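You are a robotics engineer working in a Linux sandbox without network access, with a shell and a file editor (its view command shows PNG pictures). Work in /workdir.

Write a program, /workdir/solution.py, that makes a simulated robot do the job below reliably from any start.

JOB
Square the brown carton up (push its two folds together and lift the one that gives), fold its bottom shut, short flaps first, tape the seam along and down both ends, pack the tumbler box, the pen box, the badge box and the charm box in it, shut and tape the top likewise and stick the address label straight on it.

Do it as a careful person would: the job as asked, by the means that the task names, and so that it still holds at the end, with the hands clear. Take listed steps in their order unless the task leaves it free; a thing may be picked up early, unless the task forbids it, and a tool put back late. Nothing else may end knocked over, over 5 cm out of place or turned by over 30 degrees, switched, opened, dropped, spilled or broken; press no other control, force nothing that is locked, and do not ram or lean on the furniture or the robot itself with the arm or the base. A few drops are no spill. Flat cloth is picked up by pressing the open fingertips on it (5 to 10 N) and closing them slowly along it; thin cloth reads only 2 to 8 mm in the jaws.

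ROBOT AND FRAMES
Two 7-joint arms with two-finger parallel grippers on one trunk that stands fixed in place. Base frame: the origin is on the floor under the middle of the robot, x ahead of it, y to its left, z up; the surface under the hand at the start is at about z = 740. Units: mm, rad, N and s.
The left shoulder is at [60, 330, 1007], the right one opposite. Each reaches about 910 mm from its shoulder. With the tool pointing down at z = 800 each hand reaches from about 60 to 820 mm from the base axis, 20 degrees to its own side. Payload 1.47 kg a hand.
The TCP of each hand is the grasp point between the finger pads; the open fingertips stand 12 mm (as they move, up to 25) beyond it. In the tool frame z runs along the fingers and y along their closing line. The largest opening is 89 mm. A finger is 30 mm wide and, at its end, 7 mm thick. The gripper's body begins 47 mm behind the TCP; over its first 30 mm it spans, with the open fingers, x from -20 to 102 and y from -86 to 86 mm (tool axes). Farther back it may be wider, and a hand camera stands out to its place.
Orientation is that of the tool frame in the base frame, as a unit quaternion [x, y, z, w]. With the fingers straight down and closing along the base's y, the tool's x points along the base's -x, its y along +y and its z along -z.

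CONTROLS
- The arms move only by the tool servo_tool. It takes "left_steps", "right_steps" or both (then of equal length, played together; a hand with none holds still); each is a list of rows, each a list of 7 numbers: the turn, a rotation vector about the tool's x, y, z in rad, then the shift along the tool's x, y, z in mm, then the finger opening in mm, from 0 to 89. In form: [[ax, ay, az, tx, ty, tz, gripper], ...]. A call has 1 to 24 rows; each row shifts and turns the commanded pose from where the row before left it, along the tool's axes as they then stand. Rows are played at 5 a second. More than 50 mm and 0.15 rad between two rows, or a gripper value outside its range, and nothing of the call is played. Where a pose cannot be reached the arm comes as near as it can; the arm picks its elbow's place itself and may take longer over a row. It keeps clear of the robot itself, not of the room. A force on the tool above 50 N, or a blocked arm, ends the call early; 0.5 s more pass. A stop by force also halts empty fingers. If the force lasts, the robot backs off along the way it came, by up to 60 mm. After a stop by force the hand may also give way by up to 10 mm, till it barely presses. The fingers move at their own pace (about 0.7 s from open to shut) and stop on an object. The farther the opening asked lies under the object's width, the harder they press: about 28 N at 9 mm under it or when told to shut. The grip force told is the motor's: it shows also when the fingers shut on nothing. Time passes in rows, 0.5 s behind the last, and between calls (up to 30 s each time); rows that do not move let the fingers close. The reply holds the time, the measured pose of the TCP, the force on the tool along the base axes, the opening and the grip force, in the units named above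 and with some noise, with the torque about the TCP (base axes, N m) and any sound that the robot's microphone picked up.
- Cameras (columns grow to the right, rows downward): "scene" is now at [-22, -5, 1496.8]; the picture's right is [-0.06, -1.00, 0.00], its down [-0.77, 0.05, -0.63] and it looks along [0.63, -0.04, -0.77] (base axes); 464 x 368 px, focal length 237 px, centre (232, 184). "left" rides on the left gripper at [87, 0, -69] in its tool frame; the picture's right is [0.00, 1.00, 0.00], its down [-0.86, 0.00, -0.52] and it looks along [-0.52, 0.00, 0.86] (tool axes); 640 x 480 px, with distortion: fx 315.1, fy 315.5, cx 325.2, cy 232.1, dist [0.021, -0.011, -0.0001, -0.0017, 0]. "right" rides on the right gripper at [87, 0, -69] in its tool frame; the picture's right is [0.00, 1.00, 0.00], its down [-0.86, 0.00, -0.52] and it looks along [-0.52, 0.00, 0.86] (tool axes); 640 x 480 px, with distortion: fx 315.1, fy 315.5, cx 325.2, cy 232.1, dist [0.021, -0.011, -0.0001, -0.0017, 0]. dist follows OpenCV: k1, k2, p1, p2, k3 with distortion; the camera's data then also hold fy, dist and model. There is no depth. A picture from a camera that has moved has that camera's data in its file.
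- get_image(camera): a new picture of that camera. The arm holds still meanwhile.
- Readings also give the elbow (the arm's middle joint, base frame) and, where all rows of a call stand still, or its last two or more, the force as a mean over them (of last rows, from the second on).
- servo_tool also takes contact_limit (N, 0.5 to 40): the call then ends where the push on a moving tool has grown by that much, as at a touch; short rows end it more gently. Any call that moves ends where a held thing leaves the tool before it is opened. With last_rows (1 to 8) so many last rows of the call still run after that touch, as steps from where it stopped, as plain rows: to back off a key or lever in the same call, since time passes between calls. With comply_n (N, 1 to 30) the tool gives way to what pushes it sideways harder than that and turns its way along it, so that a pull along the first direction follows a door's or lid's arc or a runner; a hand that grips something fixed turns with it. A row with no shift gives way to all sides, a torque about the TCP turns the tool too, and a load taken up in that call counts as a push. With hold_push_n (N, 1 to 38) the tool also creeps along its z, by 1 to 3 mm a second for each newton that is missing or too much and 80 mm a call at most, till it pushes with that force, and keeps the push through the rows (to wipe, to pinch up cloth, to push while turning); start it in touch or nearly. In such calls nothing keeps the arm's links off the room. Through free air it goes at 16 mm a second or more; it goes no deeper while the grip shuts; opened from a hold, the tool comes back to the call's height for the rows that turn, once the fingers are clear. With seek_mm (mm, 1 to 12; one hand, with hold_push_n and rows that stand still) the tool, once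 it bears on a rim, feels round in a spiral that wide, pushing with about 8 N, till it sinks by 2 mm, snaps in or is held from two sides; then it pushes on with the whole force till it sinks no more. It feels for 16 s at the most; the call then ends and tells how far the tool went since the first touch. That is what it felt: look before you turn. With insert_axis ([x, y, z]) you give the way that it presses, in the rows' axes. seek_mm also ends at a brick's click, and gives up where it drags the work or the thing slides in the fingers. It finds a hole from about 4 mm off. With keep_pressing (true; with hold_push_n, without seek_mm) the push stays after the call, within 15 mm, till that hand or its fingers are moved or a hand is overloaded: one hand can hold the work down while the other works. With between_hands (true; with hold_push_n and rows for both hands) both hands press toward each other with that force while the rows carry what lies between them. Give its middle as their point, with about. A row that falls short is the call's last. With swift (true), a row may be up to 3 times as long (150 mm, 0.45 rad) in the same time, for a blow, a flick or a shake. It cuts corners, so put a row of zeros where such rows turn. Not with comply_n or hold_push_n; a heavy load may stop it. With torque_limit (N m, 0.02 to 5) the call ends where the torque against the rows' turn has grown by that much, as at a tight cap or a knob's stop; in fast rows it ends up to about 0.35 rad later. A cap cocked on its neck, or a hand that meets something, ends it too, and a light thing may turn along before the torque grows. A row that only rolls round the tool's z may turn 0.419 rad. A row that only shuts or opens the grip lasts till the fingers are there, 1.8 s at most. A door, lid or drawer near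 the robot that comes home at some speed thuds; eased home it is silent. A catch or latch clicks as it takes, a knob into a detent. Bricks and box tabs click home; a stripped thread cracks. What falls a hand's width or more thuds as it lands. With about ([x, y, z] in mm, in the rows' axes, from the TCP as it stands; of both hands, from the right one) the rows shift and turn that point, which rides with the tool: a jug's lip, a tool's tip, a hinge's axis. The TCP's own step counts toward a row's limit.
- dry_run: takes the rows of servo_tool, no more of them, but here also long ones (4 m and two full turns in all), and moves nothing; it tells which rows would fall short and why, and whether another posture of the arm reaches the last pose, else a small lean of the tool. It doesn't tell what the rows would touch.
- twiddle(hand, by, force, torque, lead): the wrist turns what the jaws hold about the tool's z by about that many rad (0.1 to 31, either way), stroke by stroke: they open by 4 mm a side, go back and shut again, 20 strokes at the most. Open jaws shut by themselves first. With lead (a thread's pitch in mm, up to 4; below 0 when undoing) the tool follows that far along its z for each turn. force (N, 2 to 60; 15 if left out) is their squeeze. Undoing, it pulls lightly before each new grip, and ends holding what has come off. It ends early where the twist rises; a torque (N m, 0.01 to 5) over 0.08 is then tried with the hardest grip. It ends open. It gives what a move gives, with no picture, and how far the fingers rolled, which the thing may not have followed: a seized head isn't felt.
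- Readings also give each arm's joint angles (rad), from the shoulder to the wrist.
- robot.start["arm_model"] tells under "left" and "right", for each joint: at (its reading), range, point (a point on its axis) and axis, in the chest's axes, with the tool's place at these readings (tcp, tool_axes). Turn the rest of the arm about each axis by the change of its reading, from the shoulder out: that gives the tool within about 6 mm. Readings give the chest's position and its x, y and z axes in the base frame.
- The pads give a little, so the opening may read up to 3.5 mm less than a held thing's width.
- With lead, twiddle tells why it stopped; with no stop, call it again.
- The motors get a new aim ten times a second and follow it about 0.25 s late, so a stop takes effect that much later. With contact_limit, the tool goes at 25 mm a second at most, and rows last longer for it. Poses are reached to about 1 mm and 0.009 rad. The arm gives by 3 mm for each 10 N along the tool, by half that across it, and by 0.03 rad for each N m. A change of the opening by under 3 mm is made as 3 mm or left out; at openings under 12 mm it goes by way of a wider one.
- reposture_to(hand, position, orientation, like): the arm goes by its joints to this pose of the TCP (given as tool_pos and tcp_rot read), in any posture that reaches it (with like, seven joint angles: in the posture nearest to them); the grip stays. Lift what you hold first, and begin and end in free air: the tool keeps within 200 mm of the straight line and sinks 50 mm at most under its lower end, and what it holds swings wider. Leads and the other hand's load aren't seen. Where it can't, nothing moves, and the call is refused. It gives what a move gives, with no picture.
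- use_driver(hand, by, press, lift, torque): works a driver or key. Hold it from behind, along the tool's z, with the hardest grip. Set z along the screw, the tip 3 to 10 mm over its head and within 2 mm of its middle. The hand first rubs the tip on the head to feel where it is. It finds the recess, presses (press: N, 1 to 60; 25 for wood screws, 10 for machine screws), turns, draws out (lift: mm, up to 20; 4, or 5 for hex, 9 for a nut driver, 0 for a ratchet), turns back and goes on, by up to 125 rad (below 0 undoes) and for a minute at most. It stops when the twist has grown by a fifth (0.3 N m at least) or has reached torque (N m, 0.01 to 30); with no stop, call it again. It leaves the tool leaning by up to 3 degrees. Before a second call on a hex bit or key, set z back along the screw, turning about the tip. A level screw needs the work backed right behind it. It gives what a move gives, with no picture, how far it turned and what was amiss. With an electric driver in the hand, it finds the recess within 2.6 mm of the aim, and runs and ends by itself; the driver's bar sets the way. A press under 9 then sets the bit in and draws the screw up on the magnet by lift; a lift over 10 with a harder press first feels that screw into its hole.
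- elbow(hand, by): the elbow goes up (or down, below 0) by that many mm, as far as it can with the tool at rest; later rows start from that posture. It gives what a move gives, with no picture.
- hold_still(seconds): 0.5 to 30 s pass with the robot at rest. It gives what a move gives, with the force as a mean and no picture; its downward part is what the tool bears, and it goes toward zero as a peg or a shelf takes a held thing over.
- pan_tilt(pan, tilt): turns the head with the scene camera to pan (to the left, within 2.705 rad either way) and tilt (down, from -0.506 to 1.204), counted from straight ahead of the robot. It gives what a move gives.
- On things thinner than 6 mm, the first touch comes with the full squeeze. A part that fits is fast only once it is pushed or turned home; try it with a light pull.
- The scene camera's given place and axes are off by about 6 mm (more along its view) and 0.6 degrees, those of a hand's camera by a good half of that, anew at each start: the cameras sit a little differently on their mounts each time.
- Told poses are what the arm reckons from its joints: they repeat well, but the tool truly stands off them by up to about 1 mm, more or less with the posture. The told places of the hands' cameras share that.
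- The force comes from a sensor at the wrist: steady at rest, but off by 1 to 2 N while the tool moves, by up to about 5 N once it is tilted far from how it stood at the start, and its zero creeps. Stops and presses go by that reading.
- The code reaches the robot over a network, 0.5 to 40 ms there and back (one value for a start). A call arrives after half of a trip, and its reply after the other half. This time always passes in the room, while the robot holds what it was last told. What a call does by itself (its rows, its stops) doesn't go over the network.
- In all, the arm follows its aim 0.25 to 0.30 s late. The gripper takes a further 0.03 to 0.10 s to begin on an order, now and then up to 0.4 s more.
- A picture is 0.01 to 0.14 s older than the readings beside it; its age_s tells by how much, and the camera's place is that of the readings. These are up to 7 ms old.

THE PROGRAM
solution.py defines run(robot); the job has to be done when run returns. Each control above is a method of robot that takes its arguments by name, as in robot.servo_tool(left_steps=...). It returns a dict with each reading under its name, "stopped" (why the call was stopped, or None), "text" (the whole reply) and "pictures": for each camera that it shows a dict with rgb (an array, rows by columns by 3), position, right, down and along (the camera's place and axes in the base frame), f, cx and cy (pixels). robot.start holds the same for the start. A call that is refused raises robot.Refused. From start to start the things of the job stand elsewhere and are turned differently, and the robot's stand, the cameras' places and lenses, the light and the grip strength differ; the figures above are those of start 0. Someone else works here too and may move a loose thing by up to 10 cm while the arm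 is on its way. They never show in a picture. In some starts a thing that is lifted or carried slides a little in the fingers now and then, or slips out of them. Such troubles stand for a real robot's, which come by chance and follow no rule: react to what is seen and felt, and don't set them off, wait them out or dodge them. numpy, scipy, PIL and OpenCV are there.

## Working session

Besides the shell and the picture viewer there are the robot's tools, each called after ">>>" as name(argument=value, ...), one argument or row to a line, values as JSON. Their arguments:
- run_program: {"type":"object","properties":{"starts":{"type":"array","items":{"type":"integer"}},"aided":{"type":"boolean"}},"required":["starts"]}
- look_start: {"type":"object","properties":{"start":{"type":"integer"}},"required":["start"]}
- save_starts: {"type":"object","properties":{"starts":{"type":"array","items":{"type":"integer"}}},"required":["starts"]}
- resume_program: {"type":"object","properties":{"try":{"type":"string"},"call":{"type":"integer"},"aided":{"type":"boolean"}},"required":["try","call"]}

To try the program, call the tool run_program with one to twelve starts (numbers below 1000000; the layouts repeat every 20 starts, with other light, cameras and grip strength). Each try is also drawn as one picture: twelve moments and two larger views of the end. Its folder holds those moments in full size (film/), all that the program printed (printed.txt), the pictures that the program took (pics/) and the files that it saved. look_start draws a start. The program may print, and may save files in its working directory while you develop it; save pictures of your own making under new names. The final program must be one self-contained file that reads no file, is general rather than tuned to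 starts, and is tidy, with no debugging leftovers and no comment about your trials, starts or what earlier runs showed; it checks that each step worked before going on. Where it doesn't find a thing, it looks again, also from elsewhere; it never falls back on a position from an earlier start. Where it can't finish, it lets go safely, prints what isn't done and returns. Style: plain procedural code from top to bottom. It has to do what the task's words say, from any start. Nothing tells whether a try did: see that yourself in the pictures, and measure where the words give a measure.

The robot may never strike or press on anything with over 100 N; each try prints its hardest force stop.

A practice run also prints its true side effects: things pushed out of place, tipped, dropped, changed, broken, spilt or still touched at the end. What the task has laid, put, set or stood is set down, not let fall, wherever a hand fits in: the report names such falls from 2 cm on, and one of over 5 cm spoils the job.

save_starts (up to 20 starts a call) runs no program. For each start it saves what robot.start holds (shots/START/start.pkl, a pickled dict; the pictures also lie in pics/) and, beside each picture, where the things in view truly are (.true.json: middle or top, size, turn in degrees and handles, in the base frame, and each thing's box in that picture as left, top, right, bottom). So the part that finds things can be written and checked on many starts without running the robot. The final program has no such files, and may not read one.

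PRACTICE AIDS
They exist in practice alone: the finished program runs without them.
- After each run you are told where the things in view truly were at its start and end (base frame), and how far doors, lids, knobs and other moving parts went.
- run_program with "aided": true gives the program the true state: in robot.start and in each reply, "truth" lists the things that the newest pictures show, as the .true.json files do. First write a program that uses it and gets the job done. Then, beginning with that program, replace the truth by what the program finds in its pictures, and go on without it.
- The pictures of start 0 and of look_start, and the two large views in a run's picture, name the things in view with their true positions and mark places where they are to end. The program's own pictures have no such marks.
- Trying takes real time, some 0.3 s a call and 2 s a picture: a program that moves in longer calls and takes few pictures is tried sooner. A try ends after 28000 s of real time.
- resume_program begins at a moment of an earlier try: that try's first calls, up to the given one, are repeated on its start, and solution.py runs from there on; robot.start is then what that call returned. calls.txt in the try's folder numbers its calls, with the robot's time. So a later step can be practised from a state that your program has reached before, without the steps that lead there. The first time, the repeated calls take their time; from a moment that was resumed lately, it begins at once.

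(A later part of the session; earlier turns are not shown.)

>>> run_program(
  starts=[100,101,102,103,104,105,106,107,108,109,111,112],
  aided=true,
)

```text
start 100: the program ran to its end; ended at 1248 s after 636 calls; force stops 0; side effects: none; picture: runs/046_start100/film.png
truly, at the start (base frame, mm): brown carton middle [440.0, -160.0, 742.0], turned -90.0 degrees; tumbler box middle [538.0, 242.0, 768.0], turned -148.0 degrees; brown carton inside top [395.0, -160.0, 828.0], turned -90.0 degrees; pen box middle [388.0, 87.0, 752.0], turned -77.0 degrees; badge box middle [618.0, -77.0, 755.0], turned 21.0 degrees; charm box middle [511.0, 8.0, 752.0], turned 122.0 degrees; address label middle [650.0, 75.0, 830.0], turned -90.0 degrees; brown carton left wall middle [440.0, -125.0, 749.0], turned to 2.0 degrees (shut 90.0, open 0.0); brown carton left bottom flap middle [350.0, -125.0, 749.0], turned to 0.0 degrees (shut 90.0, open 0.0); brown carton front bottom flap middle [346.0, -160.0, 742.0], turned to 0.0 degrees (shut 90.0, open 0.0); brown carton back wall middle [440.0, -330.0, 752.0], turned to 178.0 degrees (shut 90.0, open 0.0); brown carton back bottom flap middle [346.0, -330.0, 752.0], turned to 0.0 degrees (shut 90.0, open 0.0); brown carton left top flap middle [530.0, -125.0, 749.0], turned to 0.0 degrees (shut 90.0, open 0.0); brown carton front top flap middle [534.0, -160.0, 742.0], turned to 0.0 degrees (shut 90.0, open 0.0); brown carton back top flap middle [534.0, -330.0, 752.0], turned to 0.0 degrees (shut 90.0, open 0.0); label block middle [650.0, 75.0, 785.0], turned -90.0 degrees
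truly, at the end (base frame, mm): brown carton middle [582.0, -197.0, 792.0], turned -62.0 degrees; address label middle [533.0, -211.0, 845.0], turned -153.0 degrees; blue tape gun middle [486.0, -595.0, 769.0], turned 11.0 degrees; brown carton back wall middle [427.0, -276.0, 792.0], turned to 88.9 degrees (shut 90.0, open 0.0); brown carton back top flap middle [465.0, -255.0, 843.0], turned to 90.1 degrees (shut 90.0, open 0.0); brown carton right wall middle [561.0, -344.0, 792.0], turned to 91.1 degrees (shut 90.0, open 0.0)
truly, parts that move: brown carton left wall turns from 90 (shut) to 0 (open) degrees: 2 at the start, 2 to 132 on the way, 91.1 at the end; brown carton left bottom flap turns from 90 (shut) to 0 (open) degrees: 0 at the start, 0 to 108.6 on the way, 89.7 at the end; brown carton front bottom flap turns from 90 (shut) to 0 (open) degrees: 0 at the start, 0 to 90.3 on the way, 90 at the end; brown carton back wall turns from 90 (shut) to 0 (open) degrees: 178 at the start, 48 to 178 on the way, 88.9 at the end; brown carton back bottom flap turns from 90 (shut) to 0 (open) degrees: 0 at the start, 0 to 90.3 on the way, 90 at the end; brown carton left top flap turns from 90 (shut) to 0 (open) degrees: 0 at the start, 0 to 104.7 on the way, 89.9 at the end; brown carton front top flap turns from 90 (shut) to 0 (open) degrees: 0 at the start, -0.1 to 90.3 on the way, 90.2 at the end; brown carton back top flap turns from 90 (shut) to 0 (open) degrees: 0 at the start, -0.1 to 90.3 on the way, 90.1 at the end
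The carton is packed, taped and labelled.

start 101: the program ran to its end; ended at 1080 s after 546 calls; force stops 0; side effects: none; picture: runs/046_start101/film.png
truly, at the start (base frame, mm): brown carton middle [527.0, -199.0, 742.0], turned -64.0 degrees; tumbler box middle [748.0, 216.0, 768.0], turned 11.0 degrees; brown carton inside top [487.0, -218.0, 828.0], turned -64.0 degrees; pen box middle [584.0, 7.0, 752.0], turned -172.0 degrees; badge box middle [719.0, -64.0, 755.0], turned 0.0 degrees; charm box middle [506.0, 131.0, 752.0], turned 2.0 degrees; address label middle [731.0, 95.0, 830.0], turned -93.0 degrees; brown carton back wall middle [600.0, -352.0, 752.0], turned to 178.0 degrees (shut 90.0, open 0.0); brown carton back bottom flap middle [516.0, -393.0, 752.0], turned to 0.0 degrees (shut 90.0, open 0.0); brown carton back top flap middle [685.0, -312.0, 752.0], turned to 0.0 degrees (shut 90.0, open 0.0); brown carton front bottom flap middle [442.0, -240.0, 742.0], turned to 0.0 degrees (shut 90.0, open 0.0); brown carton left wall middle [512.0, -167.0, 749.0], turned to 2.0 degrees (shut 90.0, open 0.0); brown carton left bottom flap middle [431.0, -206.0, 749.0], turned to 0.0 degrees (shut 90.0, open 0.0); brown carton front top flap middle [612.0, -159.0, 742.0], turned to 0.0 degrees (shut 90.0, open 0.0); blue tape gun middle [609.0, -546.0, 769.0], turned 12.0 degrees; brown carton left top flap middle [593.0, -129.0, 749.0], turned to 0.0 degrees (shut 90.0, open 0.0)
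truly, at the end (base frame, mm): brown carton middle [573.0, -171.0, 792.0], turned -60.0 degrees; address label middle [526.0, -190.0, 845.0], turned -150.0 degrees; blue tape gun middle [616.0, -548.0, 769.0], turned 13.0 degrees; brown carton back wall middle [424.0, -260.0, 792.0], turned to 90.5 degrees (shut 90.0, open 0.0); brown carton back top flap middle [461.0, -238.0, 843.0], turned to 90.2 degrees (shut 90.0, open 0.0)
truly, parts that move: brown carton back wall turns from 90 (shut) to 0 (open) degrees: 178 at the start, 49.8 to 178 on the way, 90.5 at the end; brown carton back bottom flap turns from 90 (shut) to 0 (open) degrees: 0 at the start, 0 to 90.3 on the way, 90 at the end; brown carton back top flap turns from 90 (shut) to 0 (open) degrees: 0 at the start, -0.1 to 90.3 on the way, 90.2 at the end; brown carton front bottom flap turns from 90 (shut) to 0 (open) degrees: 0 at the start, 0 to 90.3 on the way, 90 at the end; brown carton left wall turns from 90 (shut) to 0 (open) degrees: 2 at the start, 2 to 130.2 on the way, 89.5 at the end; brown carton left bottom flap turns from 90 (shut) to 0 (open) degrees: 0 at the start, 0 to 104.2 on the way, 89.7 at the end; brown carton front top flap turns from 90 (shut) to 0 (open) degrees: 0 at the start, -0.1 to 90.3 on the way, 90.2 at the end; brown carton left top flap turns from 90 (shut) to 0 (open) degrees: 0 at the start, 0 to 105 on the way, 89.9 at the end
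The carton is packed, taped and labelled.

start 102: the program ran to its end; ended at 503 s after 258 calls; force stops 0; side effects: none; picture: runs/046_start102/film.png
truly, at the start (base frame, mm): brown carton middle [377.0, -146.0, 742.0], turned -80.0 degrees; tumbler box middle [634.0, 247.0, 768.0], turned 172.0 degrees; brown carton inside top [334.0, -154.0, 828.0], turned -80.0 degrees; pen box middle [684.0, 108.0, 752.0], turned 92.0 degrees; badge box middle [381.0, 69.0, 755.0], turned -114.0 degrees; charm box middle [569.0, -4.0, 752.0], turned -94.0 degrees; address label middle [569.0, 124.0, 830.0], turned -101.0 degrees; label block middle [569.0, 124.0, 785.0], turned -101.0 degrees; brown carton back wall middle [407.0, -313.0, 752.0], turned to 178.0 degrees (shut 90.0, open 0.0); brown carton left wall middle [371.0, -112.0, 749.0], turned to 2.0 degrees (shut 90.0, open 0.0); brown carton back top flap middle [499.0, -297.0, 752.0], turned to 0.0 degrees (shut 90.0, open 0.0); brown carton front top flap middle [470.0, -130.0, 742.0], turned to 0.0 degrees (shut 90.0, open 0.0); brown carton left top flap middle [460.0, -96.0, 749.0], turned to 0.0 degrees (shut 90.0, open 0.0); brown carton back bottom flap middle [314.0, -330.0, 752.0], turned to 0.0 degrees (shut 90.0, open 0.0); brown carton front bottom flap middle [285.0, -162.0, 742.0], turned to 0.0 degrees (shut 90.0, open 0.0); brown carton left bottom flap middle [283.0, -127.0, 749.0], turned to 0.0 degrees (shut 90.0, open 0.0)
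truly, at the end (base frame, mm): brown carton middle [538.0, -168.0, 792.0], turned -62.0 degrees; tumbler box middle [304.0, 117.0, 820.0], turned 123.0 degrees; brown carton inside top [462.0, -209.0, 748.0], turned -62.0 degrees; pen box middle [684.0, 108.0, 752.0], turned 92.0 degrees; badge box middle [381.0, 69.0, 755.0], turned -114.0 degrees; charm box middle [569.0, -4.0, 752.0], turned -94.0 degrees; address label middle [569.0, 124.0, 830.0], turned -101.0 degrees; blue tape gun middle [540.0, -525.0, 769.0], turned -5.0 degrees; brown carton right top flap middle [520.0, -317.0, 882.0], turned to -0.0 degrees (shut 90.0, open 0.0); brown carton back top flap middle [387.0, -251.0, 886.0], turned to 1.1 degrees (shut 90.0, open 0.0); brown carton right wall middle [520.0, -317.0, 792.0], turned to 89.6 degrees (shut 90.0, open 0.0); brown carton back wall middle [386.0, -251.0, 792.0], turned to 90.4 degrees (shut 90.0, open 0.0); brown carton right bottom flap middle [499.0, -279.0, 746.0], turned to 89.9 degrees (shut 90.0, open 0.0)
truly, parts that move: brown carton back wall turns from 90 (shut) to 0 (open) degrees: 178 at the start, 49.4 to 178 on the way, 90.4 at the end; brown carton left wall turns from 90 (shut) to 0 (open) degrees: 2 at the start, 2 to 130.6 on the way, 89.6 at the end; brown carton back top flap turns from 90 (shut) to 0 (open) degrees: 0 at the start, -0.1 to 2.5 on the way, 1.1 at the end; brown carton front top flap turns from 90 (shut) to 0 (open) degrees: 0 at the start, -0.4 to 1.4 on the way, 0.5 at the end; brown carton left top flap turns from 90 (shut) to 0 (open) degrees: 0 at the start, 0 to 0 on the way, 0 at the end; brown carton back bottom flap turns from 90 (shut) to 0 (open) degrees: 0 at the start, 0 to 90.3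 on the way, 90.2 at the end; brown carton front bottom flap turns from 90 (shut) to 0 (open) degrees: 0 at the start, 0 to 90.3 on the way, 90.2 at the end; brown carton left bottom flap turns from 90 (shut) to 0 (open) degrees: 0 at the start, 0 to 107 on the way, 89.9 at the end
Stopped: the tumbler box stands on end. Not done: packing the boxes, folding the top, taping the top, sticking the label on.

start 103: the program ran to its end; ended at 1077 s after 500 calls; force stops 0; side effects: none; picture: runs/046_start103/film.png
truly, at the start (base frame, mm): brown carton middle [521.0, -339.0, 742.0], turned -9.0 degrees; tumbler box middle [607.0, 192.0, 768.0], turned 175.0 degrees; brown carton inside top [514.0, -383.0, 828.0], turned -9.0 degrees; pen box middle [525.0, -37.0, 752.0], turned -20.0 degrees; badge box middle [538.0, 88.0, 755.0], turned 104.0 degrees; charm box middle [678.0, -153.0, 752.0], turned -145.0 degrees; address label middle [705.0, 17.0, 830.0], turned -108.0 degrees; brown carton left wall middle [486.0, -334.0, 749.0], turned to 2.0 degrees (shut 90.0, open 0.0); brown carton left top flap middle [500.0, -245.0, 749.0], turned to 0.0 degrees (shut 90.0, open 0.0); label block middle [705.0, 17.0, 785.0], turned -108.0 degrees; brown carton left bottom flap middle [472.0, -423.0, 749.0], turned to 0.0 degrees (shut 90.0, open 0.0); brown carton front top flap middle [536.0, -247.0, 742.0], turned to 0.0 degrees (shut 90.0, open 0.0); brown carton front bottom flap middle [506.0, -432.0, 742.0], turned to 0.0 degrees (shut 90.0, open 0.0); brown carton back wall middle [689.0, -366.0, 752.0], turned to 178.0 degrees (shut 90.0, open 0.0); brown carton back top flap middle [703.0, -273.0, 752.0], turned to 0.0 degrees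 (shut 90.0, open 0.0); brown carton back bottom flap middle [674.0, -459.0, 752.0], turned to 0.0 degrees (shut 90.0, open 0.0)
truly, at the end (base frame, mm): brown carton middle [578.0, -194.0, 792.0], turned -61.0 degrees; address label middle [705.0, 17.0, 830.0], turned -108.0 degrees; brown carton back wall middle [426.0, -279.0, 792.0], turned to 90.3 degrees (shut 90.0, open 0.0); brown carton back top flap middle [464.0, -258.0, 843.0], turned to 90.2 degrees (shut 90.0, open 0.0)
truly, parts that move: brown carton left wall turns from 90 (shut) to 0 (open) degrees: 2 at the start, 2 to 131.5 on the way, 89.7 at the end; brown carton left top flap turns from 90 (shut) to 0 (open) degrees: 0 at the start, 0 to 105.6 on the way, 90 at the end; brown carton left bottom flap turns from 90 (shut) to 0 (open) degrees: 0 at the start, 0 to 106.4 on the way, 89.7 at the end; brown carton front top flap turns from 90 (shut) to 0 (open) degrees: 0 at the start, -0.1 to 90.3 on the way, 90.2 at the end; brown carton front bottom flap turns from 90 (shut) to 0 (open) degrees: 0 at the start, 0 to 90.3 on the way, 90 at the end; brown carton back wall turns from 90 (shut) to 0 (open) degrees: 178 at the start, 48.5 to 178 on the way, 90.3 at the end; brown carton back top flap turns from 90 (shut) to 0 (open) degrees: 0 at the start, -0.1 to 90.3 on the way, 90.2 at the end; brown carton back bottom flap turns from 90 (shut) to 0 (open) degrees: 0 at the start, 0 to 90.3 on the way, 90 at the end
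Stopped: a move was stopped: stopped in row 13 (left hand): the arm was blocked; the commanded pose is now the measured one. Not done: sticking the label on.

start 104: the program ran to its end; ended at 1057 s after 541 calls; force stops 0; side effects: none; picture: runs/046_start104/film.png
truly, at the start (base frame, mm): brown carton middle [556.0, -238.0, 742.0], turned -100.0 degrees; tumbler box middle [509.0, 186.0, 768.0], turned 118.0 degrees; brown carton inside top [512.0, -230.0, 828.0], turned -100.0 degrees; pen box middle [490.0, -43.0, 752.0], turned -174.0 degrees; badge box middle [646.0, 131.0, 755.0], turned -60.0 degrees; charm box middle [632.0, 43.0, 752.0], turned -25.0 degrees; address label middle [750.0, 25.0, 830.0], turned -90.0 degrees; brown carton left bottom flap middle [474.0, -187.0, 749.0], turned to 0.0 degrees (shut 90.0, open 0.0); brown carton front bottom flap middle [463.0, -221.0, 742.0], turned to 0.0 degrees (shut 90.0, open 0.0); label block middle [750.0, 25.0, 785.0], turned -90.0 degrees; brown carton left wall middle [562.0, -204.0, 749.0], turned to 2.0 degrees (shut 90.0, open 0.0); brown carton back bottom flap middle [433.0, -388.0, 752.0], turned to 0.0 degrees (shut 90.0, open 0.0)
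truly, at the end (base frame, mm): brown carton middle [573.0, -194.0, 792.0], turned -61.0 degrees; address label middle [529.0, -209.0, 845.0], turned -151.0 degrees; blue tape gun middle [583.0, -645.0, 769.0], turned 11.0 degrees; brown carton back wall middle [421.0, -279.0, 792.0], turned to 90.3 degrees (shut 90.0, open 0.0); brown carton back top flap middle [459.0, -258.0, 843.0], turned to 90.2 degrees (shut 90.0, open 0.0)
truly, parts that move: brown carton left bottom flap turns from 90 (shut) to 0 (open) degrees: 0 at the start, 0 to 103 on the way, 89.7 at the end; brown carton front bottom flap turns from 90 (shut) to 0 (open) degrees: 0 at the start, 0 to 90.3 on the way, 90 at the end; brown carton left wall turns from 90 (shut) to 0 (open) degrees: 2 at the start, 2 to 131.2 on the way, 89.7 at the end; brown carton back bottom flap turns from 90 (shut) to 0 (open) degrees: 0 at the start, 0 to 90.3 on the way, 90 at the end; brown carton back wall turns from 90 (shut) to 0 (open) degrees: 178 at the start, 48.8 to 178 on the way, 90.3 at the end; brown carton back top flap turns from 90 (shut) to 0 (open) degrees: 0 at the start, 0 to 90.3 on the way, 90.2 at the end; brown carton right top flap turns from 90 (shut) to 0 (open) degrees: -0 at the start, -0 to 105 on the way, 89.9 at the end; brown carton right wall turns from 90 (shut) to 0 (open) degrees: 2 at the start, 2 to 93.1 on the way, 89.7 at the end
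The carton is packed, taped and labelled.

start 105: the program ran to its end; ended at 1128 s after 578 calls; force stops 0; side effects: none; picture: runs/046_start105/film.png
truly, at the start (base frame, mm): brown carton middle [455.0, -76.0, 742.0], turned -118.0 degrees; tumbler box middle [501.0, 340.0, 768.0], turned -20.0 degrees; brown carton inside top [416.0, -55.0, 828.0], turned -118.0 degrees; pen box middle [405.0, 222.0, 752.0], turned 21.0 degrees; badge box middle [619.0, 63.0, 755.0], turned 91.0 degrees; charm box middle [675.0, 208.0, 752.0], turned -177.0 degrees; address label middle [571.0, 189.0, 830.0], turned -78.0 degrees; brown carton back wall middle [374.0, -226.0, 752.0], turned to 178.0 degrees (shut 90.0, open 0.0); brown carton back top flap middle [457.0, -271.0, 752.0], turned to 0.0 degrees (shut 90.0, open 0.0); brown carton left wall middle [471.0, -46.0, 749.0], turned to 2.0 degrees (shut 90.0, open 0.0); brown carton front top flap middle [537.0, -121.0, 742.0], turned to 0.0 degrees (shut 90.0, open 0.0); brown carton left top flap middle [551.0, -88.0, 749.0], turned to 0.0 degrees (shut 90.0, open 0.0); brown carton back bottom flap middle [291.0, -181.0, 752.0], turned to 0.0 degrees (shut 90.0, open 0.0); brown carton front bottom flap middle [372.0, -32.0, 742.0], turned to 0.0 degrees (shut 90.0, open 0.0); brown carton left bottom flap middle [392.0, -3.0, 749.0], turned to 0.0 degrees (shut 90.0, open 0.0); label block middle [571.0, 189.0, 785.0], turned -78.0 degrees
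truly, at the end (base frame, mm): brown carton middle [538.0, -159.0, 792.0], turned -62.0 degrees; address label middle [491.0, -177.0, 845.0], turned -152.0 degrees; blue tape gun middle [487.0, -440.0, 769.0], turned 35.0 degrees; brown carton back top flap middle [423.0, -220.0, 843.0], turned to 90.2 degrees (shut 90.0, open 0.0); brown carton back wall middle [384.0, -240.0, 792.0], turned to 90.1 degrees (shut 90.0, open 0.0); label block middle [571.0, 189.0, 785.0], turned -78.0 degrees
truly, parts that move: brown carton back wall turns from 90 (shut) to 0 (open) degrees: 178 at the start, 48.7 to 178 on the way, 90.1 at the end; brown carton back top flap turns from 90 (shut) to 0 (open) degrees: 0 at the start, 0 to 90.3 on the way, 90.2 at the end; brown carton left wall turns from 90 (shut) to 0 (open) degrees: 2 at the start, 2 to 131.3 on the way, 89.9 at the end; brown carton front top flap turns from 90 (shut) to 0 (open) degrees: 0 at the start, -0.6 to 90.3 on the way, 90.2 at the end; brown carton left top flap turns from 90 (shut) to 0 (open) degrees: 0 at the start, 0 to 107.6 on the way, 89.9 at the end; brown carton back bottom flap turns from 90 (shut) to 0 (open) degrees: 0 at the start, 0 to 90.3 on the way, 90 at the end; brown carton front bottom flap turns from 90 (shut) to 0 (open) degrees: 0 at the start, 0 to 90.3 on the way, 90 at the end; brown carton left bottom flap turns from 90 (shut) to 0 (open) degrees: 0 at the start, 0 to 107 on the way, 89.7 at the end
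The carton is packed, taped and labelled.

start 106: the program ran to its end; ended at 1035 s after 518 calls; force stops 0; side effects: none; picture: runs/046_start106/film.png
truly, at the start (base frame, mm): brown carton middle [601.0, -47.0, 742.0], turned -101.0 degrees; tumbler box middle [744.0, 351.0, 768.0], turned 173.0 degrees; brown carton inside top [558.0, -39.0, 828.0], turned -101.0 degrees; pen box middle [644.0, 120.0, 752.0], turned -2.0 degrees; badge box middle [557.0, 224.0, 755.0], turned 156.0 degrees; charm box middle [797.0, 14.0, 752.0], turned -64.0 degrees; address label middle [732.0, 224.0, 830.0], turned -92.0 degrees; brown carton back bottom flap middle [477.0, -196.0, 752.0], turned to 0.0 degrees (shut 90.0, open 0.0); brown carton front bottom flap middle [509.0, -29.0, 742.0], turned to 0.0 degrees (shut 90.0, open 0.0); brown carton left bottom flap middle [520.0, 4.0, 749.0], turned to 0.0 degrees (shut 90.0, open 0.0); brown carton right bottom flap middle [475.0, -231.0, 745.0], turned to -0.0 degrees (shut 90.0, open 0.0); brown carton back wall middle [570.0, -214.0, 752.0], turned to 178.0 degrees (shut 90.0, open 0.0); brown carton left wall middle [608.0, -13.0, 749.0], turned to 2.0 degrees (shut 90.0, open 0.0); brown carton back top flap middle [662.0, -232.0, 752.0], turned to 0.0 degrees (shut 90.0, open 0.0); brown carton front top flap middle [694.0, -65.0, 742.0], turned to 0.0 degrees (shut 90.0, open 0.0); brown carton left top flap middle [696.0, -29.0, 749.0], turned to 0.0 degrees (shut 90.0, open 0.0)
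truly, at the end (base frame, mm): brown carton middle [602.0, -190.0, 792.0], turned -59.0 degrees; address label middle [732.0, 224.0, 830.0], turned -92.0 degrees; blue tape gun middle [507.0, -575.0, 767.0], turned 61.0 degrees; brown carton back wall middle [454.0, -281.0, 792.0], turned to 90.3 degrees (shut 90.0, open 0.0); brown carton back top flap middle [491.0, -258.0, 843.0], turned to 90.2 degrees (shut 90.0, open 0.0)
truly, parts that move: brown carton back bottom flap turns from 90 (shut) to 0 (open) degrees: 0 at the start, 0 to 90.3 on the way, 90 at the end; brown carton front bottom flap turns from 90 (shut) to 0 (open) degrees: 0 at the start, 0 to 90.3 on the way, 90 at the end; brown carton left bottom flap turns from 90 (shut) to 0 (open) degrees: 0 at the start, 0 to 105 on the way, 89.7 at the end; brown carton right bottom flap turns from 90 (shut) to 0 (open) degrees: -0 at the start, -0 to 106.5 on the way, 89.7 at the end; brown carton back wall turns from 90 (shut) to 0 (open) degrees: 178 at the start, 49.1 to 178 on the way, 90.3 at the end; brown carton left wall turns from 90 (shut) to 0 (open) degrees: 2 at the start, 2 to 130.9 on the way, 89.7 at the end; brown carton back top flap turns from 90 (shut) to 0 (open) degrees: 0 at the start, 0 to 90.3 on the way, 90.2 at the end; brown carton front top flap turns from 90 (shut) to 0 (open) degrees: 0 at the start, 0 to 90.3 on the way, 90.2 at the end
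Stopped: the gun was not found. Not done: taping the top, sticking the label on.

start 107: the program ran to its end; ended at 1020 s after 505 calls; force stops 0; side effects: none; picture: runs/046_start107/film.png
truly, at the start (base frame, mm): brown carton middle [540.0, -160.0, 742.0], turned -90.0 degrees; tumbler box middle [571.0, 279.0, 768.0], turned -54.0 degrees; brown carton inside top [495.0, -160.0, 828.0], turned -90.0 degrees; pen box middle [565.0, 22.0, 752.0], turned -1.0 degrees; badge box middle [488.0, 102.0, 755.0], turned -109.0 degrees; charm box middle [739.0, -48.0, 752.0], turned -139.0 degrees; address label middle [750.0, 75.0, 830.0], turned -90.0 degrees; brown carton front bottom flap middle [446.0, -160.0, 742.0], turned to 0.0 degrees (shut 90.0, open 0.0); brown carton left bottom flap middle [450.0, -125.0, 749.0], turned to 0.0 degrees (shut 90.0, open 0.0); brown carton back bottom flap middle [446.0, -330.0, 752.0], turned to 0.0 degrees (shut 90.0, open 0.0); brown carton left wall middle [540.0, -125.0, 749.0], turned to 2.0 degrees (shut 90.0, open 0.0); brown carton back wall middle [540.0, -330.0, 752.0], turned to 178.0 degrees (shut 90.0, open 0.0); brown carton left top flap middle [630.0, -125.0, 749.0], turned to 0.0 degrees (shut 90.0, open 0.0); brown carton front top flap middle [634.0, -160.0, 742.0], turned to 0.0 degrees (shut 90.0, open 0.0); brown carton back top flap middle [634.0, -330.0, 752.0], turned to 0.0 degrees (shut 90.0, open 0.0); label block middle [750.0, 75.0, 785.0], turned -90.0 degrees
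truly, at the end (base frame, mm): brown carton middle [573.0, -194.0, 792.0], turned -60.0 degrees; address label middle [527.0, -214.0, 845.0], turned -149.0 degrees; blue tape gun middle [580.0, -593.0, 769.0], turned 11.0 degrees; brown carton back wall middle [423.0, -282.0, 792.0], turned to 90.4 degrees (shut 90.0, open 0.0); brown carton back top flap middle [461.0, -260.0, 843.0], turned to 90.2 degrees (shut 90.0, open 0.0)
truly, parts that move: brown carton front bottom flap turns from 90 (shut) to 0 (open) degrees: 0 at the start, 0 to 90.3 on the way, 90 at the end; brown carton left bottom flap turns from 90 (shut) to 0 (open) degrees: 0 at the start, 0 to 106 on the way, 89.7 at the end; brown carton back bottom flap turns from 90 (shut) to 0 (open) degrees: 0 at the start, 0 to 90.3 on the way, 90 at the end; brown carton left wall turns from 90 (shut) to 0 (open) degrees: 2 at the start, 2 to 130.6 on the way, 89.6 at the end; brown carton back wall turns from 90 (shut) to 0 (open) degrees: 178 at the start, 49.4 to 178 on the way, 90.4 at the end; brown carton left top flap turns from 90 (shut) to 0 (open) degrees: 0 at the start, 0 to 104 on the way, 89.9 at the end; brown carton front top flap turns from 90 (shut) to 0 (open) degrees: 0 at the start, -0.8 to 90.3 on the way, 90.2 at the end; brown carton back top flap turns from 90 (shut) to 0 (open) degrees: 0 at the start, -0.1 to 90.3 on the way, 90.2 at the end
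The carton is packed, taped and labelled.

start 108: the program ran to its end; ended at 1074 s after 550 calls; force stops 0; side effects: none; picture: runs/046_start108/film.png
truly, at the start (base frame, mm): brown carton middle [490.0, -60.0, 742.0], turned -90.0 degrees; tumbler box middle [546.0, 298.0, 768.0], turned -22.0 degrees; brown carton inside top [445.0, -60.0, 828.0], turned -90.0 degrees; pen box middle [431.0, 122.0, 752.0], turned -11.0 degrees; badge box middle [584.0, 157.0, 755.0], turned -105.0 degrees; charm box middle [384.0, 250.0, 752.0], turned 167.0 degrees; address label middle [700.0, 175.0, 830.0], turned -90.0 degrees; brown carton front bottom flap middle [396.0, -60.0, 742.0], turned to 0.0 degrees (shut 90.0, open 0.0); brown carton left wall middle [490.0, -25.0, 749.0], turned to 2.0 degrees (shut 90.0, open 0.0); brown carton left bottom flap middle [400.0, -25.0, 749.0], turned to 0.0 degrees (shut 90.0, open 0.0); brown carton back wall middle [490.0, -230.0, 752.0], turned to 178.0 degrees (shut 90.0, open 0.0); brown carton back bottom flap middle [396.0, -230.0, 752.0], turned to 0.0 degrees (shut 90.0, open 0.0); brown carton front top flap middle [584.0, -60.0, 742.0], turned to 0.0 degrees (shut 90.0, open 0.0); brown carton left top flap middle [580.0, -25.0, 749.0], turned to 0.0 degrees (shut 90.0, open 0.0); brown carton back top flap middle [584.0, -230.0, 752.0], turned to 0.0 degrees (shut 90.0, open 0.0); label block middle [700.0, 175.0, 785.0], turned -90.0 degrees
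truly, at the end (base frame, mm): brown carton middle [585.0, -176.0, 792.0], turned -61.0 degrees; address label middle [539.0, -195.0, 845.0], turned -150.0 degrees; blue tape gun middle [533.0, -498.0, 769.0], turned 10.0 degrees; brown carton back wall middle [433.0, -261.0, 792.0], turned to 90.3 degrees (shut 90.0, open 0.0); brown carton back top flap middle [471.0, -240.0, 843.0], turned to 90.2 degrees (shut 90.0, open 0.0)
truly, parts that move: brown carton front bottom flap turns from 90 (shut) to 0 (open) degrees: 0 at the start, 0 to 90.3 on the way, 90 at the end; brown carton left wall turns from 90 (shut) to 0 (open) degrees: 2 at the start, 2 to 130.9 on the way, 89.7 at the end; brown carton left bottom flap turns from 90 (shut) to 0 (open) degrees: 0 at the start, 0 to 103.7 on the way, 89.7 at the end; brown carton back wall turns from 90 (shut) to 0 (open) degrees: 178 at the start, 49.1 to 178 on the way, 90.3 at the end; brown carton back bottom flap turns from 90 (shut) to 0 (open) degrees: 0 at the start, 0 to 90.3 on the way, 90 at the end; brown carton front top flap turns from 90 (shut) to 0 (open) degrees: 0 at the start, -0.2 to 90.3 on the way, 90.2 at the end; brown carton left top flap turns from 90 (shut) to 0 (open) degrees: 0 at the start, 0 to 104.7 on the way, 89.9 at the end; brown carton back top flap turns from 90 (shut) to 0 (open) degrees: 0 at the start, 0 to 90.3 on the way, 90.2 at the end
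The carton is packed, taped and labelled.

start 109: the program ran to its end; ended at 295 s after 119 calls; force stops 0; side effects: none; picture: runs/046_start109/film.png
truly, at the start (base frame, mm): brown carton middle [486.0, -248.0, 742.0], turned -76.0 degrees; tumbler box middle [494.0, 191.0, 768.0], turned -116.0 degrees; brown carton inside top [443.0, -260.0, 828.0], turned -76.0 degrees; pen box middle [476.0, -6.0, 752.0], turned -110.0 degrees; badge box middle [366.0, 119.0, 755.0], turned 61.0 degrees; charm box middle [777.0, 31.0, 752.0], turned -15.0 degrees; address label middle [643.0, 30.0, 830.0], turned -97.0 degrees; brown carton front bottom flap middle [395.0, -272.0, 742.0], turned to 0.0 degrees (shut 90.0, open 0.0); brown carton left bottom flap middle [390.0, -237.0, 749.0], turned to 0.0 degrees (shut 90.0, open 0.0); brown carton left wall middle [477.0, -214.0, 749.0], turned to 2.0 degrees (shut 90.0, open 0.0); brown carton back bottom flap middle [437.0, -436.0, 752.0], turned to 0.0 degrees (shut 90.0, open 0.0); brown carton back wall middle [528.0, -413.0, 752.0], turned to 178.0 degrees (shut 90.0, open 0.0); brown carton left top flap middle [564.0, -192.0, 749.0], turned to 0.0 degrees (shut 90.0, open 0.0); brown carton front top flap middle [577.0, -225.0, 742.0], turned to 0.0 degrees (shut 90.0, open 0.0); brown carton back top flap middle [619.0, -390.0, 752.0], turned to 0.0 degrees (shut 90.0, open 0.0); label block middle [643.0, 30.0, 785.0], turned -97.0 degrees
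truly, at the end (base frame, mm): brown carton middle [594.0, -305.0, 742.0], turned -94.0 degrees; tumbler box middle [494.0, 191.0, 768.0], turned -116.0 degrees; brown carton inside top [550.0, -302.0, 828.0], turned -94.0 degrees; pen box middle [472.0, 29.0, 752.0], turned -180.0 degrees; badge box middle [366.0, 119.0, 755.0], turned 61.0 degrees; charm box middle [777.0, 31.0, 752.0], turned -15.0 degrees; address label middle [643.0, 30.0, 830.0], turned -97.0 degrees; brown carton back bottom flap middle [491.0, -443.0, 835.0], turned to 0.0 degrees (shut 90.0, open 0.0); brown carton right bottom flap middle [491.0, -492.0, 787.0], turned to 0.0 degrees (shut 90.0, open 0.0); brown carton back wall middle [584.0, -449.0, 835.0], turned to 148.1 degrees (shut 90.0, open 0.0); blue tape gun middle [533.0, -657.0, 769.0], turned -7.0 degrees; brown carton right wall middle [581.0, -498.0, 787.0], turned to 31.9 degrees (shut 90.0, open 0.0); brown carton back top flap middle [678.0, -455.0, 835.0], turned to 0.1 degrees (shut 90.0, open 0.0); brown carton right top flap middle [671.0, -504.0, 787.0], turned to 0.0 degrees (shut 90.0, open 0.0); brown carton front bottom flap middle [501.0, -299.0, 742.0], turned to 0.0 degrees (shut 90.0, open 0.0); brown carton left bottom flap middle [508.0, -250.0, 790.0], turned to -0.0 degrees (shut 90.0, open 0.0)
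truly, parts that move: brown carton front bottom flap turns from 90 (shut) to 0 (open) degrees: 0 at the start, 0 to 0 on the way, 0 at the end; brown carton left bottom flap turns from 90 (shut) to 0 (open) degrees: 0 at the start, 0 to 0 on the way, -0 at the end; brown carton left wall turns from 90 (shut) to 0 (open) degrees: 2 at the start, 2 to 130.2 on the way, 31.9 at the end; brown carton back bottom flap turns from 90 (shut) to 0 (open) degrees: 0 at the start, 0 to 0 on the way, 0 at the end; brown carton back wall turns from 90 (shut) to 0 (open) degrees: 178 at the start, 49.8 to 178 on the way, 148.1 at the end; brown carton left top flap turns from 90 (shut) to 0 (open) degrees: 0 at the start, 0 to 0 on the way, -0 at the end; brown carton front top flap turns from 90 (shut) to 0 (open) degrees: 0 at the start, 0 to 0.1 on the way, 0.1 at the end; brown carton back top flap turns from 90 (shut) to 0 (open) degrees: 0 at the start, 0 to 0.1 on the way, 0.1 at the end
A step is tried again: a move was stopped: the right arm fell short.
A step is tried again: the hands found no hold on the carton.
Stopped: the hands found no hold on the carton. Not done: standing it on its top flaps, folding the bottom, taping the bottom, turning the carton over, packing the boxes, folding the top, taping the top, sticking the label on.

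start 111: the program ran to its end; ended at 1054 s after 533 calls; force stops 0; side effects: none; picture: runs/046_start111/film.png
truly, at the start (base frame, mm): brown carton middle [390.0, -160.0, 742.0], turned -90.0 degrees; tumbler box middle [427.0, 280.0, 768.0], turned -162.0 degrees; brown carton inside top [345.0, -160.0, 828.0], turned -90.0 degrees; pen box middle [464.0, 106.0, 752.0], turned -88.0 degrees; badge box middle [567.0, 193.0, 755.0], turned -131.0 degrees; charm box middle [281.0, 111.0, 752.0], turned 7.0 degrees; address label middle [600.0, 75.0, 830.0], turned -90.0 degrees; brown carton left wall middle [390.0, -125.0, 749.0], turned to 2.0 degrees (shut 90.0, open 0.0); brown carton left top flap middle [480.0, -125.0, 749.0], turned to 0.0 degrees (shut 90.0, open 0.0); brown carton front top flap middle [484.0, -160.0, 742.0], turned to 0.0 degrees (shut 90.0, open 0.0); brown carton left bottom flap middle [300.0, -125.0, 749.0], turned to 0.0 degrees (shut 90.0, open 0.0); label block middle [600.0, 75.0, 785.0], turned -90.0 degrees; brown carton front bottom flap middle [296.0, -160.0, 742.0], turned to 0.0 degrees (shut 90.0, open 0.0); brown carton back wall middle [390.0, -330.0, 752.0], turned to 178.0 degrees (shut 90.0, open 0.0); brown carton back top flap middle [484.0, -330.0, 752.0], turned to 0.0 degrees (shut 90.0, open 0.0); brown carton back bottom flap middle [296.0, -330.0, 752.0], turned to 0.0 degrees (shut 90.0, open 0.0)
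truly, at the end (base frame, mm): brown carton middle [547.0, -192.0, 792.0], turned -61.0 degrees; address label middle [508.0, -210.0, 845.0], turned -151.0 degrees; blue tape gun middle [427.0, -593.0, 769.0], turned 12.0 degrees; brown carton back top flap middle [434.0, -257.0, 843.0], turned to 90.1 degrees (shut 90.0, open 0.0); brown carton back wall middle [396.0, -278.0, 792.0], turned to 90.6 degrees (shut 90.0, open 0.0); brown carton front top flap middle [510.0, -213.0, 843.0], turned to 90.2 degrees (shut 90.0, open 0.0)
truly, parts that move: brown carton left wall turns from 90 (shut) to 0 (open) degrees: 2 at the start, 2 to 130.4 on the way, 89.4 at the end; brown carton left top flap turns from 90 (shut) to 0 (open) degrees: 0 at the start, 0 to 105.6 on the way, 89.9 at the end; brown carton front top flap turns from 90 (shut) to 0 (open) degrees: 0 at the start, -0.1 to 90.3 on the way, 90.2 at the end; brown carton left bottom flap turns from 90 (shut) to 0 (open) degrees: 0 at the start, 0 to 107.2 on the way, 89.7 at the end; brown carton front bottom flap turns from 90 (shut) to 0 (open) degrees: 0 at the start, 0 to 90.3 on the way, 90 at the end; brown carton back wall turns from 90 (shut) to 0 (open) degrees: 178 at the start, 49.6 to 178 on the way, 90.6 at the end; brown carton back top flap turns from 90 (shut) to 0 (open) degrees: 0 at the start, -0.1 to 90.3 on the way, 90.1 at the end; brown carton back bottom flap turns from 90 (shut) to 0 (open) degrees: 0 at the start, 0 to 90.3 on the way, 90 at the end
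The carton is packed, taped and labelled.

start 112: the program ran to its end; ended at 1064 s after 533 calls; force stops 0; side effects: none; picture: runs/046_start112/film.png
truly, at the start (base frame, mm): brown carton middle [423.0, -263.0, 742.0], turned -96.0 degrees; tumbler box middle [545.0, 240.0, 768.0], turned -172.0 degrees; brown carton inside top [378.0, -258.0, 828.0], turned -96.0 degrees; pen box middle [418.0, -17.0, 752.0], turned 27.0 degrees; badge box middle [517.0, 133.0, 755.0], turned 150.0 degrees; charm box middle [645.0, -147.0, 752.0], turned -173.0 degrees; address label middle [667.0, 34.0, 830.0], turned -115.0 degrees; brown carton back top flap middle [498.0, -441.0, 752.0], turned to 0.0 degrees (shut 90.0, open 0.0); brown carton back wall middle [405.0, -432.0, 752.0], turned to 178.0 degrees (shut 90.0, open 0.0); brown carton back bottom flap middle [312.0, -422.0, 752.0], turned to 0.0 degrees (shut 90.0, open 0.0); brown carton front top flap middle [516.0, -272.0, 742.0], turned to 0.0 degrees (shut 90.0, open 0.0); brown carton left top flap middle [516.0, -237.0, 749.0], turned to 0.0 degrees (shut 90.0, open 0.0); brown carton left wall middle [426.0, -228.0, 749.0], turned to 2.0 degrees (shut 90.0, open 0.0); brown carton front bottom flap middle [329.0, -253.0, 742.0], turned to 0.0 degrees (shut 90.0, open 0.0); brown carton left bottom flap middle [337.0, -218.0, 749.0], turned to 0.0 degrees (shut 90.0, open 0.0); label block middle [667.0, 34.0, 785.0], turned -115.0 degrees
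truly, at the end (base frame, mm): brown carton middle [569.0, -189.0, 792.0], turned -59.0 degrees; address label middle [523.0, -208.0, 845.0], turned -149.0 degrees; blue tape gun middle [577.0, -650.0, 769.0], turned 4.0 degrees; brown carton back wall middle [421.0, -279.0, 792.0], turned to 90.1 degrees (shut 90.0, open 0.0); brown carton back top flap middle [458.0, -256.0, 843.0], turned to 90.1 degrees (shut 90.0, open 0.0)
truly, parts that move: brown carton back top flap turns from 90 (shut) to 0 (open) degrees: 0 at the start, 0 to 90.3 on the way, 90.1 at the end; brown carton back wall turns from 90 (shut) to 0 (open) degrees: 178 at the start, 49 to 178 on the way, 90.1 at the end; brown carton back bottom flap turns from 90 (shut) to 0 (open) degrees: 0 at the start, 0 to 90.3 on the way, 90 at the end; brown carton front top flap turns from 90 (shut) to 0 (open) degrees: 0 at the start, -0.1 to 90.3 on the way, 90.2 at the end; brown carton left top flap turns from 90 (shut) to 0 (open) degrees: 0 at the start, 0 to 105.7 on the way, 89.9 at the end; brown carton left wall turns from 90 (shut) to 0 (open) degrees: 2 at the start, 2 to 131 on the way, 89.9 at the end; brown carton front bottom flap turns from 90 (shut) to 0 (open) degrees: 0 at the start, 0 to 90.3 on the way, 90 at the end; brown carton left bottom flap turns from 90 (shut) to 0 (open) degrees: 0 at the start, 0 to 103.4 on the way, 89.7 at the end
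The carton is packed, taped and labelled.
```

```bash
cd /workdir/runs; grep -n "== pack_boxes" 046_start102/log.txt; sed -n '/== pack_boxes/,/RAISED pack_boxes/p' 046_start102/log.txt | cut -c1-210
```

```text
233:434 == pack_boxes
434 == pack_boxes
434 == pack tumbler box -33 747
434 == move_aside tumbler box
434 == carry tumbler box left (0, -15, 0) 810 18
434 == seize left tumbler box (0, -15, 0)
442 change_posture<change_posture l [673 237 894] F[-0.4 -0.9  0.7] w78.0  
442 POSTURE left [-1.  -0.4  0.3  2.3 -2.7 -1.   1.1] [ 0.6  1.1 -1.1  0.9  0.9  1.8  2.8] 
442 SPOT v22 tumbler box [630.4 248. ] 171.8 form 0 clear true [634.0, 247.0, 768.0] 172.0
444 seize<carry l [649 245 840] F[-0.2 -0.3  0.1] w78.0  
446 seize<carry l [636 246 789] F[ 0.  -0.5 -0.1] w78.0  
448 set_jaws<seize l [636 246 789] F[-0.4 -0.9  1.6] w54.8  
449 seize<carry l [641 245 808] F[-0.1 -0.5 -2. ] w54.8  
450 seize<carry l [664 242 894] F[-0.4 -0.7 -1.8] w54.8  
450    -> seize True
456 travel<carry l [337 146 860] F[ 0.3 -0.5 -1.5] w54.8  
456 == lower left
459 lower<carry l [337 146 802] F[ 0.6 -0.6 -1.6] w54.8  
461 lower<carry l [338 146 789] F[ 0.1 -0.7 -1.6] w54.8  STOP stopped in row 11 (left hand): the force on the tool changed by as much as was asked; the commanded pose now l
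461    -> lower 0.6
462 set_jaws<release l [338 146 789] F[ 0.  -0.9  0.3] w65.2  
464 back_off<carry l [337 146 899] F[ 0.3 -0.7  0. ] w65.2  
466 change_posture<change_posture l [ 336  146 1028] F[ 0.4 -0.6 -0.2] w65.2  
474 change_posture<change_posture l [ 299  178 1027] F[ 0.3 -0.8  0.6] w88.8  
474 POSTURE left [ 2.8  0.8 -2.1  2.7  0.6  0.9  0.7] [-0.7 -1.6  0.6  2.7  1.   1.7 -0.9] 
474 SPOT v23 tumbler box [344.3 142.9] 30.4 form 0 clear true [340.0, 147.0, 768.0] 30.0
474 == move_aside tumbler box
474 == carry tumbler box left (0, 0, -30) 810 18
474 == seize left tumbler box (0, 0, -30)
478 travel<seize l [319 126 896] F[ 0.5 -0.5  0.3] w78.0  
478 SPOT v24 tumbler box [348.9 151.7] 30.2 form 0 UNCLEAR true [340.0, 147.0, 768.0] 30.0
480 seize<carry l [319 127 839] F[ 0.4 -0.6 -0.1] w78.0  
483 seize<carry l [318 126 786] F[ 0.1 -0.9 -0.3] w78.0  
484 set_jaws<seize l [318 127 786] F[ 0.1 -0.9  0.3] w54.8  
486 seize<carry l [319 127 806] F[ 0.4 -0.4 -2. ] w54.8  
487 seize<carry l [319 127 895] F[ 0.  -0.7 -1.9] w54.8  
487    -> seize True
488 travel<carry l [323 131 870] F[ 6.1  0.4 26.2] w55.2  
488 == lower left
489 lower<carry l [324 131 869] F[ 0.1 -0.4 -1.9] w54.8  STOP stopped in row 1 (left hand): the force on the tool changed by as much as was asked; the commanded pose now li
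489    -> lower 83.6
490 back_off<carry l [323 131 870] F[-0.1 -0.6 -2.1] w54.8  
491 travel<carry l [323 128 867] F[-0.9  6.7 22. ] w54.8  
491 == lower left
492 lower<carry l [323 128 866] F[ 0.2 -0.4 -1.7] w54.8  STOP stopped in row 1 (left hand): the force on the tool changed by as much as was asked; the commanded pose now li
492    -> lower 81.0
493 set_jaws<release l [323 128 867] F[ 0.2 -0.6  0.1] w65.2  
494 back_off<carry l [323 128 895] F[ 0.1 -0.5  0.1] w65.2  
496 travel<look l [ 301  171 1027] F[ 0.4 -1.2  0.3] w88.8  
496 SPOT v25 tumbler box [310.4 113.1] 31.3 form 1 clear true [304.0, 117.0, 820.0] 123.0
496 RAISED pack RuntimeError('the tumbler box stands on end') 
496 RAISED pack_boxes RuntimeError('the tumbler box stands on end') 
```

```bash
cd /workdir/runs; sed -n '/== stick_label/,$p' 046_start103/log.txt | cut -c1-230 | head -30; echo ======; grep -n "gun" 046_start106/log.txt | grep -v "^.*roll<" | cut -c1-200 | tail -42
```

```text
1052 == stick_label
1052 == take_label
1054 change_posture<change_posture l [ 442   24 1010] F[0.  0.3 0.3] w88.8  
1058 change_posture<change_posture l [593  71 976] F[-0.2 -0.2  0.5] w88.8  
1058 POSTURE left [-1.1  1.4  1.3  2.5 -0.7  0.2 -1.1] [ 0.5  0.1 -0.1  2.4 -0.  -0.2  0. ] 
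1058 SPOT v44 label block [704.5  17.3] 162.3 form 0 clear true [705.0, 17.0, 785.0] -108.0
1064 travel<take_label l [592  53 854] F[0.1 0.2 0.4] w23.7  STOP stopped in row 13 (left hand): the arm was blocked; the commanded pose is now the measured one
1064 RAISED take_label RuntimeError('a move was stopped: stopped in row 13 (left hand): the arm was blocked; the commanded pose is now the measured one') 
1064 RAISED stick_label RuntimeError('a move was stopped: stopped in row 13 (left hand): the arm was blocked; the commanded pose is now the measured one') 
1064 == let_go
1067 back_off<let_go l [ 591   52 1019] F[-0.3  0.4  0.2] w23.7  
1072 change_posture<change_posture l [ 330  459 1021] F[0.2 0.  0.6] w23.7  
1072 POSTURE left [ 1.6  0.8 -1.1  2.4  0.2 -1.  -0.9] [ 0.5 -1.3 -0.7  2.7 -0.7  1.3 -0.9] 
1075 back_off<let_go r [ 545 -492 1020] F[-0.7  1.  -1.6] w88.8  
1077 travel<park r [ 329 -579 1020] F[-0.7  1.2 -2.1] w88.8  
======
210:401 == lay_gun_down
212:407 travel<lay_gun_down r [ 558 -510 1002] F[-0.1 -0.4 -3.4] w22.1 g27  
213:409 lay_gun_down<tape_seam r [ 559 -509  835] F[-0.4 -0.4 -3.1] w22.1 g28  
215:412 lower<lay_gun_down r [ 559 -509  787] F[-0.1 -0.3 -3.1] w22.1 g28  
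216:415 lower<lay_gun_down r [ 559 -509  773] F[-0.4 -0.3 -0.8] w22.1 g28  STOP stopped in row 13 (right hand): the force on the tool changed by as much as was asked; the commanded pose now 
219:417 back_off<lay_gun_down r [ 546 -506  787] F[-0.4 -0.5  1.1] w55.8 g0  
220:419 back_off<lay_gun_down r [ 549 -506  949] F[-0.2 -0.7  1.1] w55.8 g0  
222:421 == keep_gun_at_home
225:430 SPOT v17 gun [ 613.1 -505.7] -11.1 form 0 clear true [611.0, -502.0, 769.0] -12.0
454:864 == take_gun
456:867 SPOT v38 gun [ 613.8 -505.2] -11.1 form 0 clear 
458:872 travel<take_gun r [ 552 -511  912] F[-0.1 -0.8  1.5] w56.1  
459:872 SPOT v39 gun [ 604.9 -503.4] -11.3 form 0 UNCLEAR true [611.0, -502.0, 769.0] -12.0
460:875 take_gun<tape_seam r [ 552 -511  827] F[-0.1 -0.4  1.1] w56.1  
461:878 take_gun<tape_seam r [ 565 -513  773] F[-1.  -0.5  1.5] w56.1  
462:879 set_jaws<take_gun r [ 566 -513  773] F[0.  0.1 2.6] w22.1  
463:881 take_gun<tape_seam r [ 566 -513  822] F[-0.1 -0.4 -2.7] w22.1 g28  
464:881 == poise_gun 845.5
465:884 poise_gun<tape_seam r [ 453 -566 1021] F[ 0.  -0.2 -2.9] w22.1 g28  
467:889 poise_gun<tape_seam r [ 603 -379 1107] F[-1.3 -1.2 -4.2] w22.1 g28  
524:959 == lift_gun 845.5
525:960 back_off<lift_gun r [356  55 868] F[ 0.  -1.4 -2.4] w22.1 g28  
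526:963 back_off<lift_gun r [ 353   60 1006] F[-0.5 -1.3 -2.3] w22.1 g28 : snap STOP stopped in row 5 (left hand): the arm was blocked (arm near the other arm); the commanded pose is now the meas
527:965 lift_gun<tape_seam r [ 352   58 1065] F[-2.9 -5.1 -8.6] w22.1 g28  STOP the right arm fell short
530:969 lift_gun<tape_seam r [ 606 -374 1112] F[-0.2 -0.5 -2.9] w22.1 g28  
531:969 == lay_gun_down
535:982 lay_gun_down<tape_seam r [ 566 -514  902] F[ 0.2 -0.6  1.3] w0.0 g22 : thud STOP stopped in row 4 (right hand): the held thing left the tool; the commanded pose is now the measured one
537:984 back_off<lay_gun_down r [ 552 -511  916] F[ 0.  -0.4  1. ] w56.1 g0  
538:986 back_off<lay_gun_down r [ 552 -511  950] F[-0.4 -0.3  0.9] w56.1 g0  
540:988 == keep_gun_at_home
545:998 SPOT v40 gun [ 436.7 -660.6] 43.5 form 0 UNCLEAR true [507.0, -575.0, 767.0] 61.0
547:1001 SPOT v41 gun None true [507.0, -575.0, 767.0] 61.0
548:1001 SPOT v42 gun [ 416.9 -728.1] 239.3 form 0 clear true [507.0, -575.0, 767.0] 61.0
550:1003 SPOT v43 gun None true [507.0, -575.0, 767.0] 61.0
552:1008 SPOT v44 gun None true [507.0, -575.0, 767.0] 61.0
554:1010 SPOT v45 gun None true [507.0, -575.0, 767.0] 61.0
557:1016 SPOT v46 gun None 
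560:1021 SPOT v47 gun None 
562:1025 SPOT v48 gun None true [507.0, -575.0, 767.0] 61.0
564:1028 SPOT v49 gun None true [507.0, -575.0, 767.0] 61.0
565:1028 RAISED keep_gun_at_home RuntimeError('the gun was not found') 
566:1028 RAISED tape_seam RuntimeError('the gun was not found') 
```

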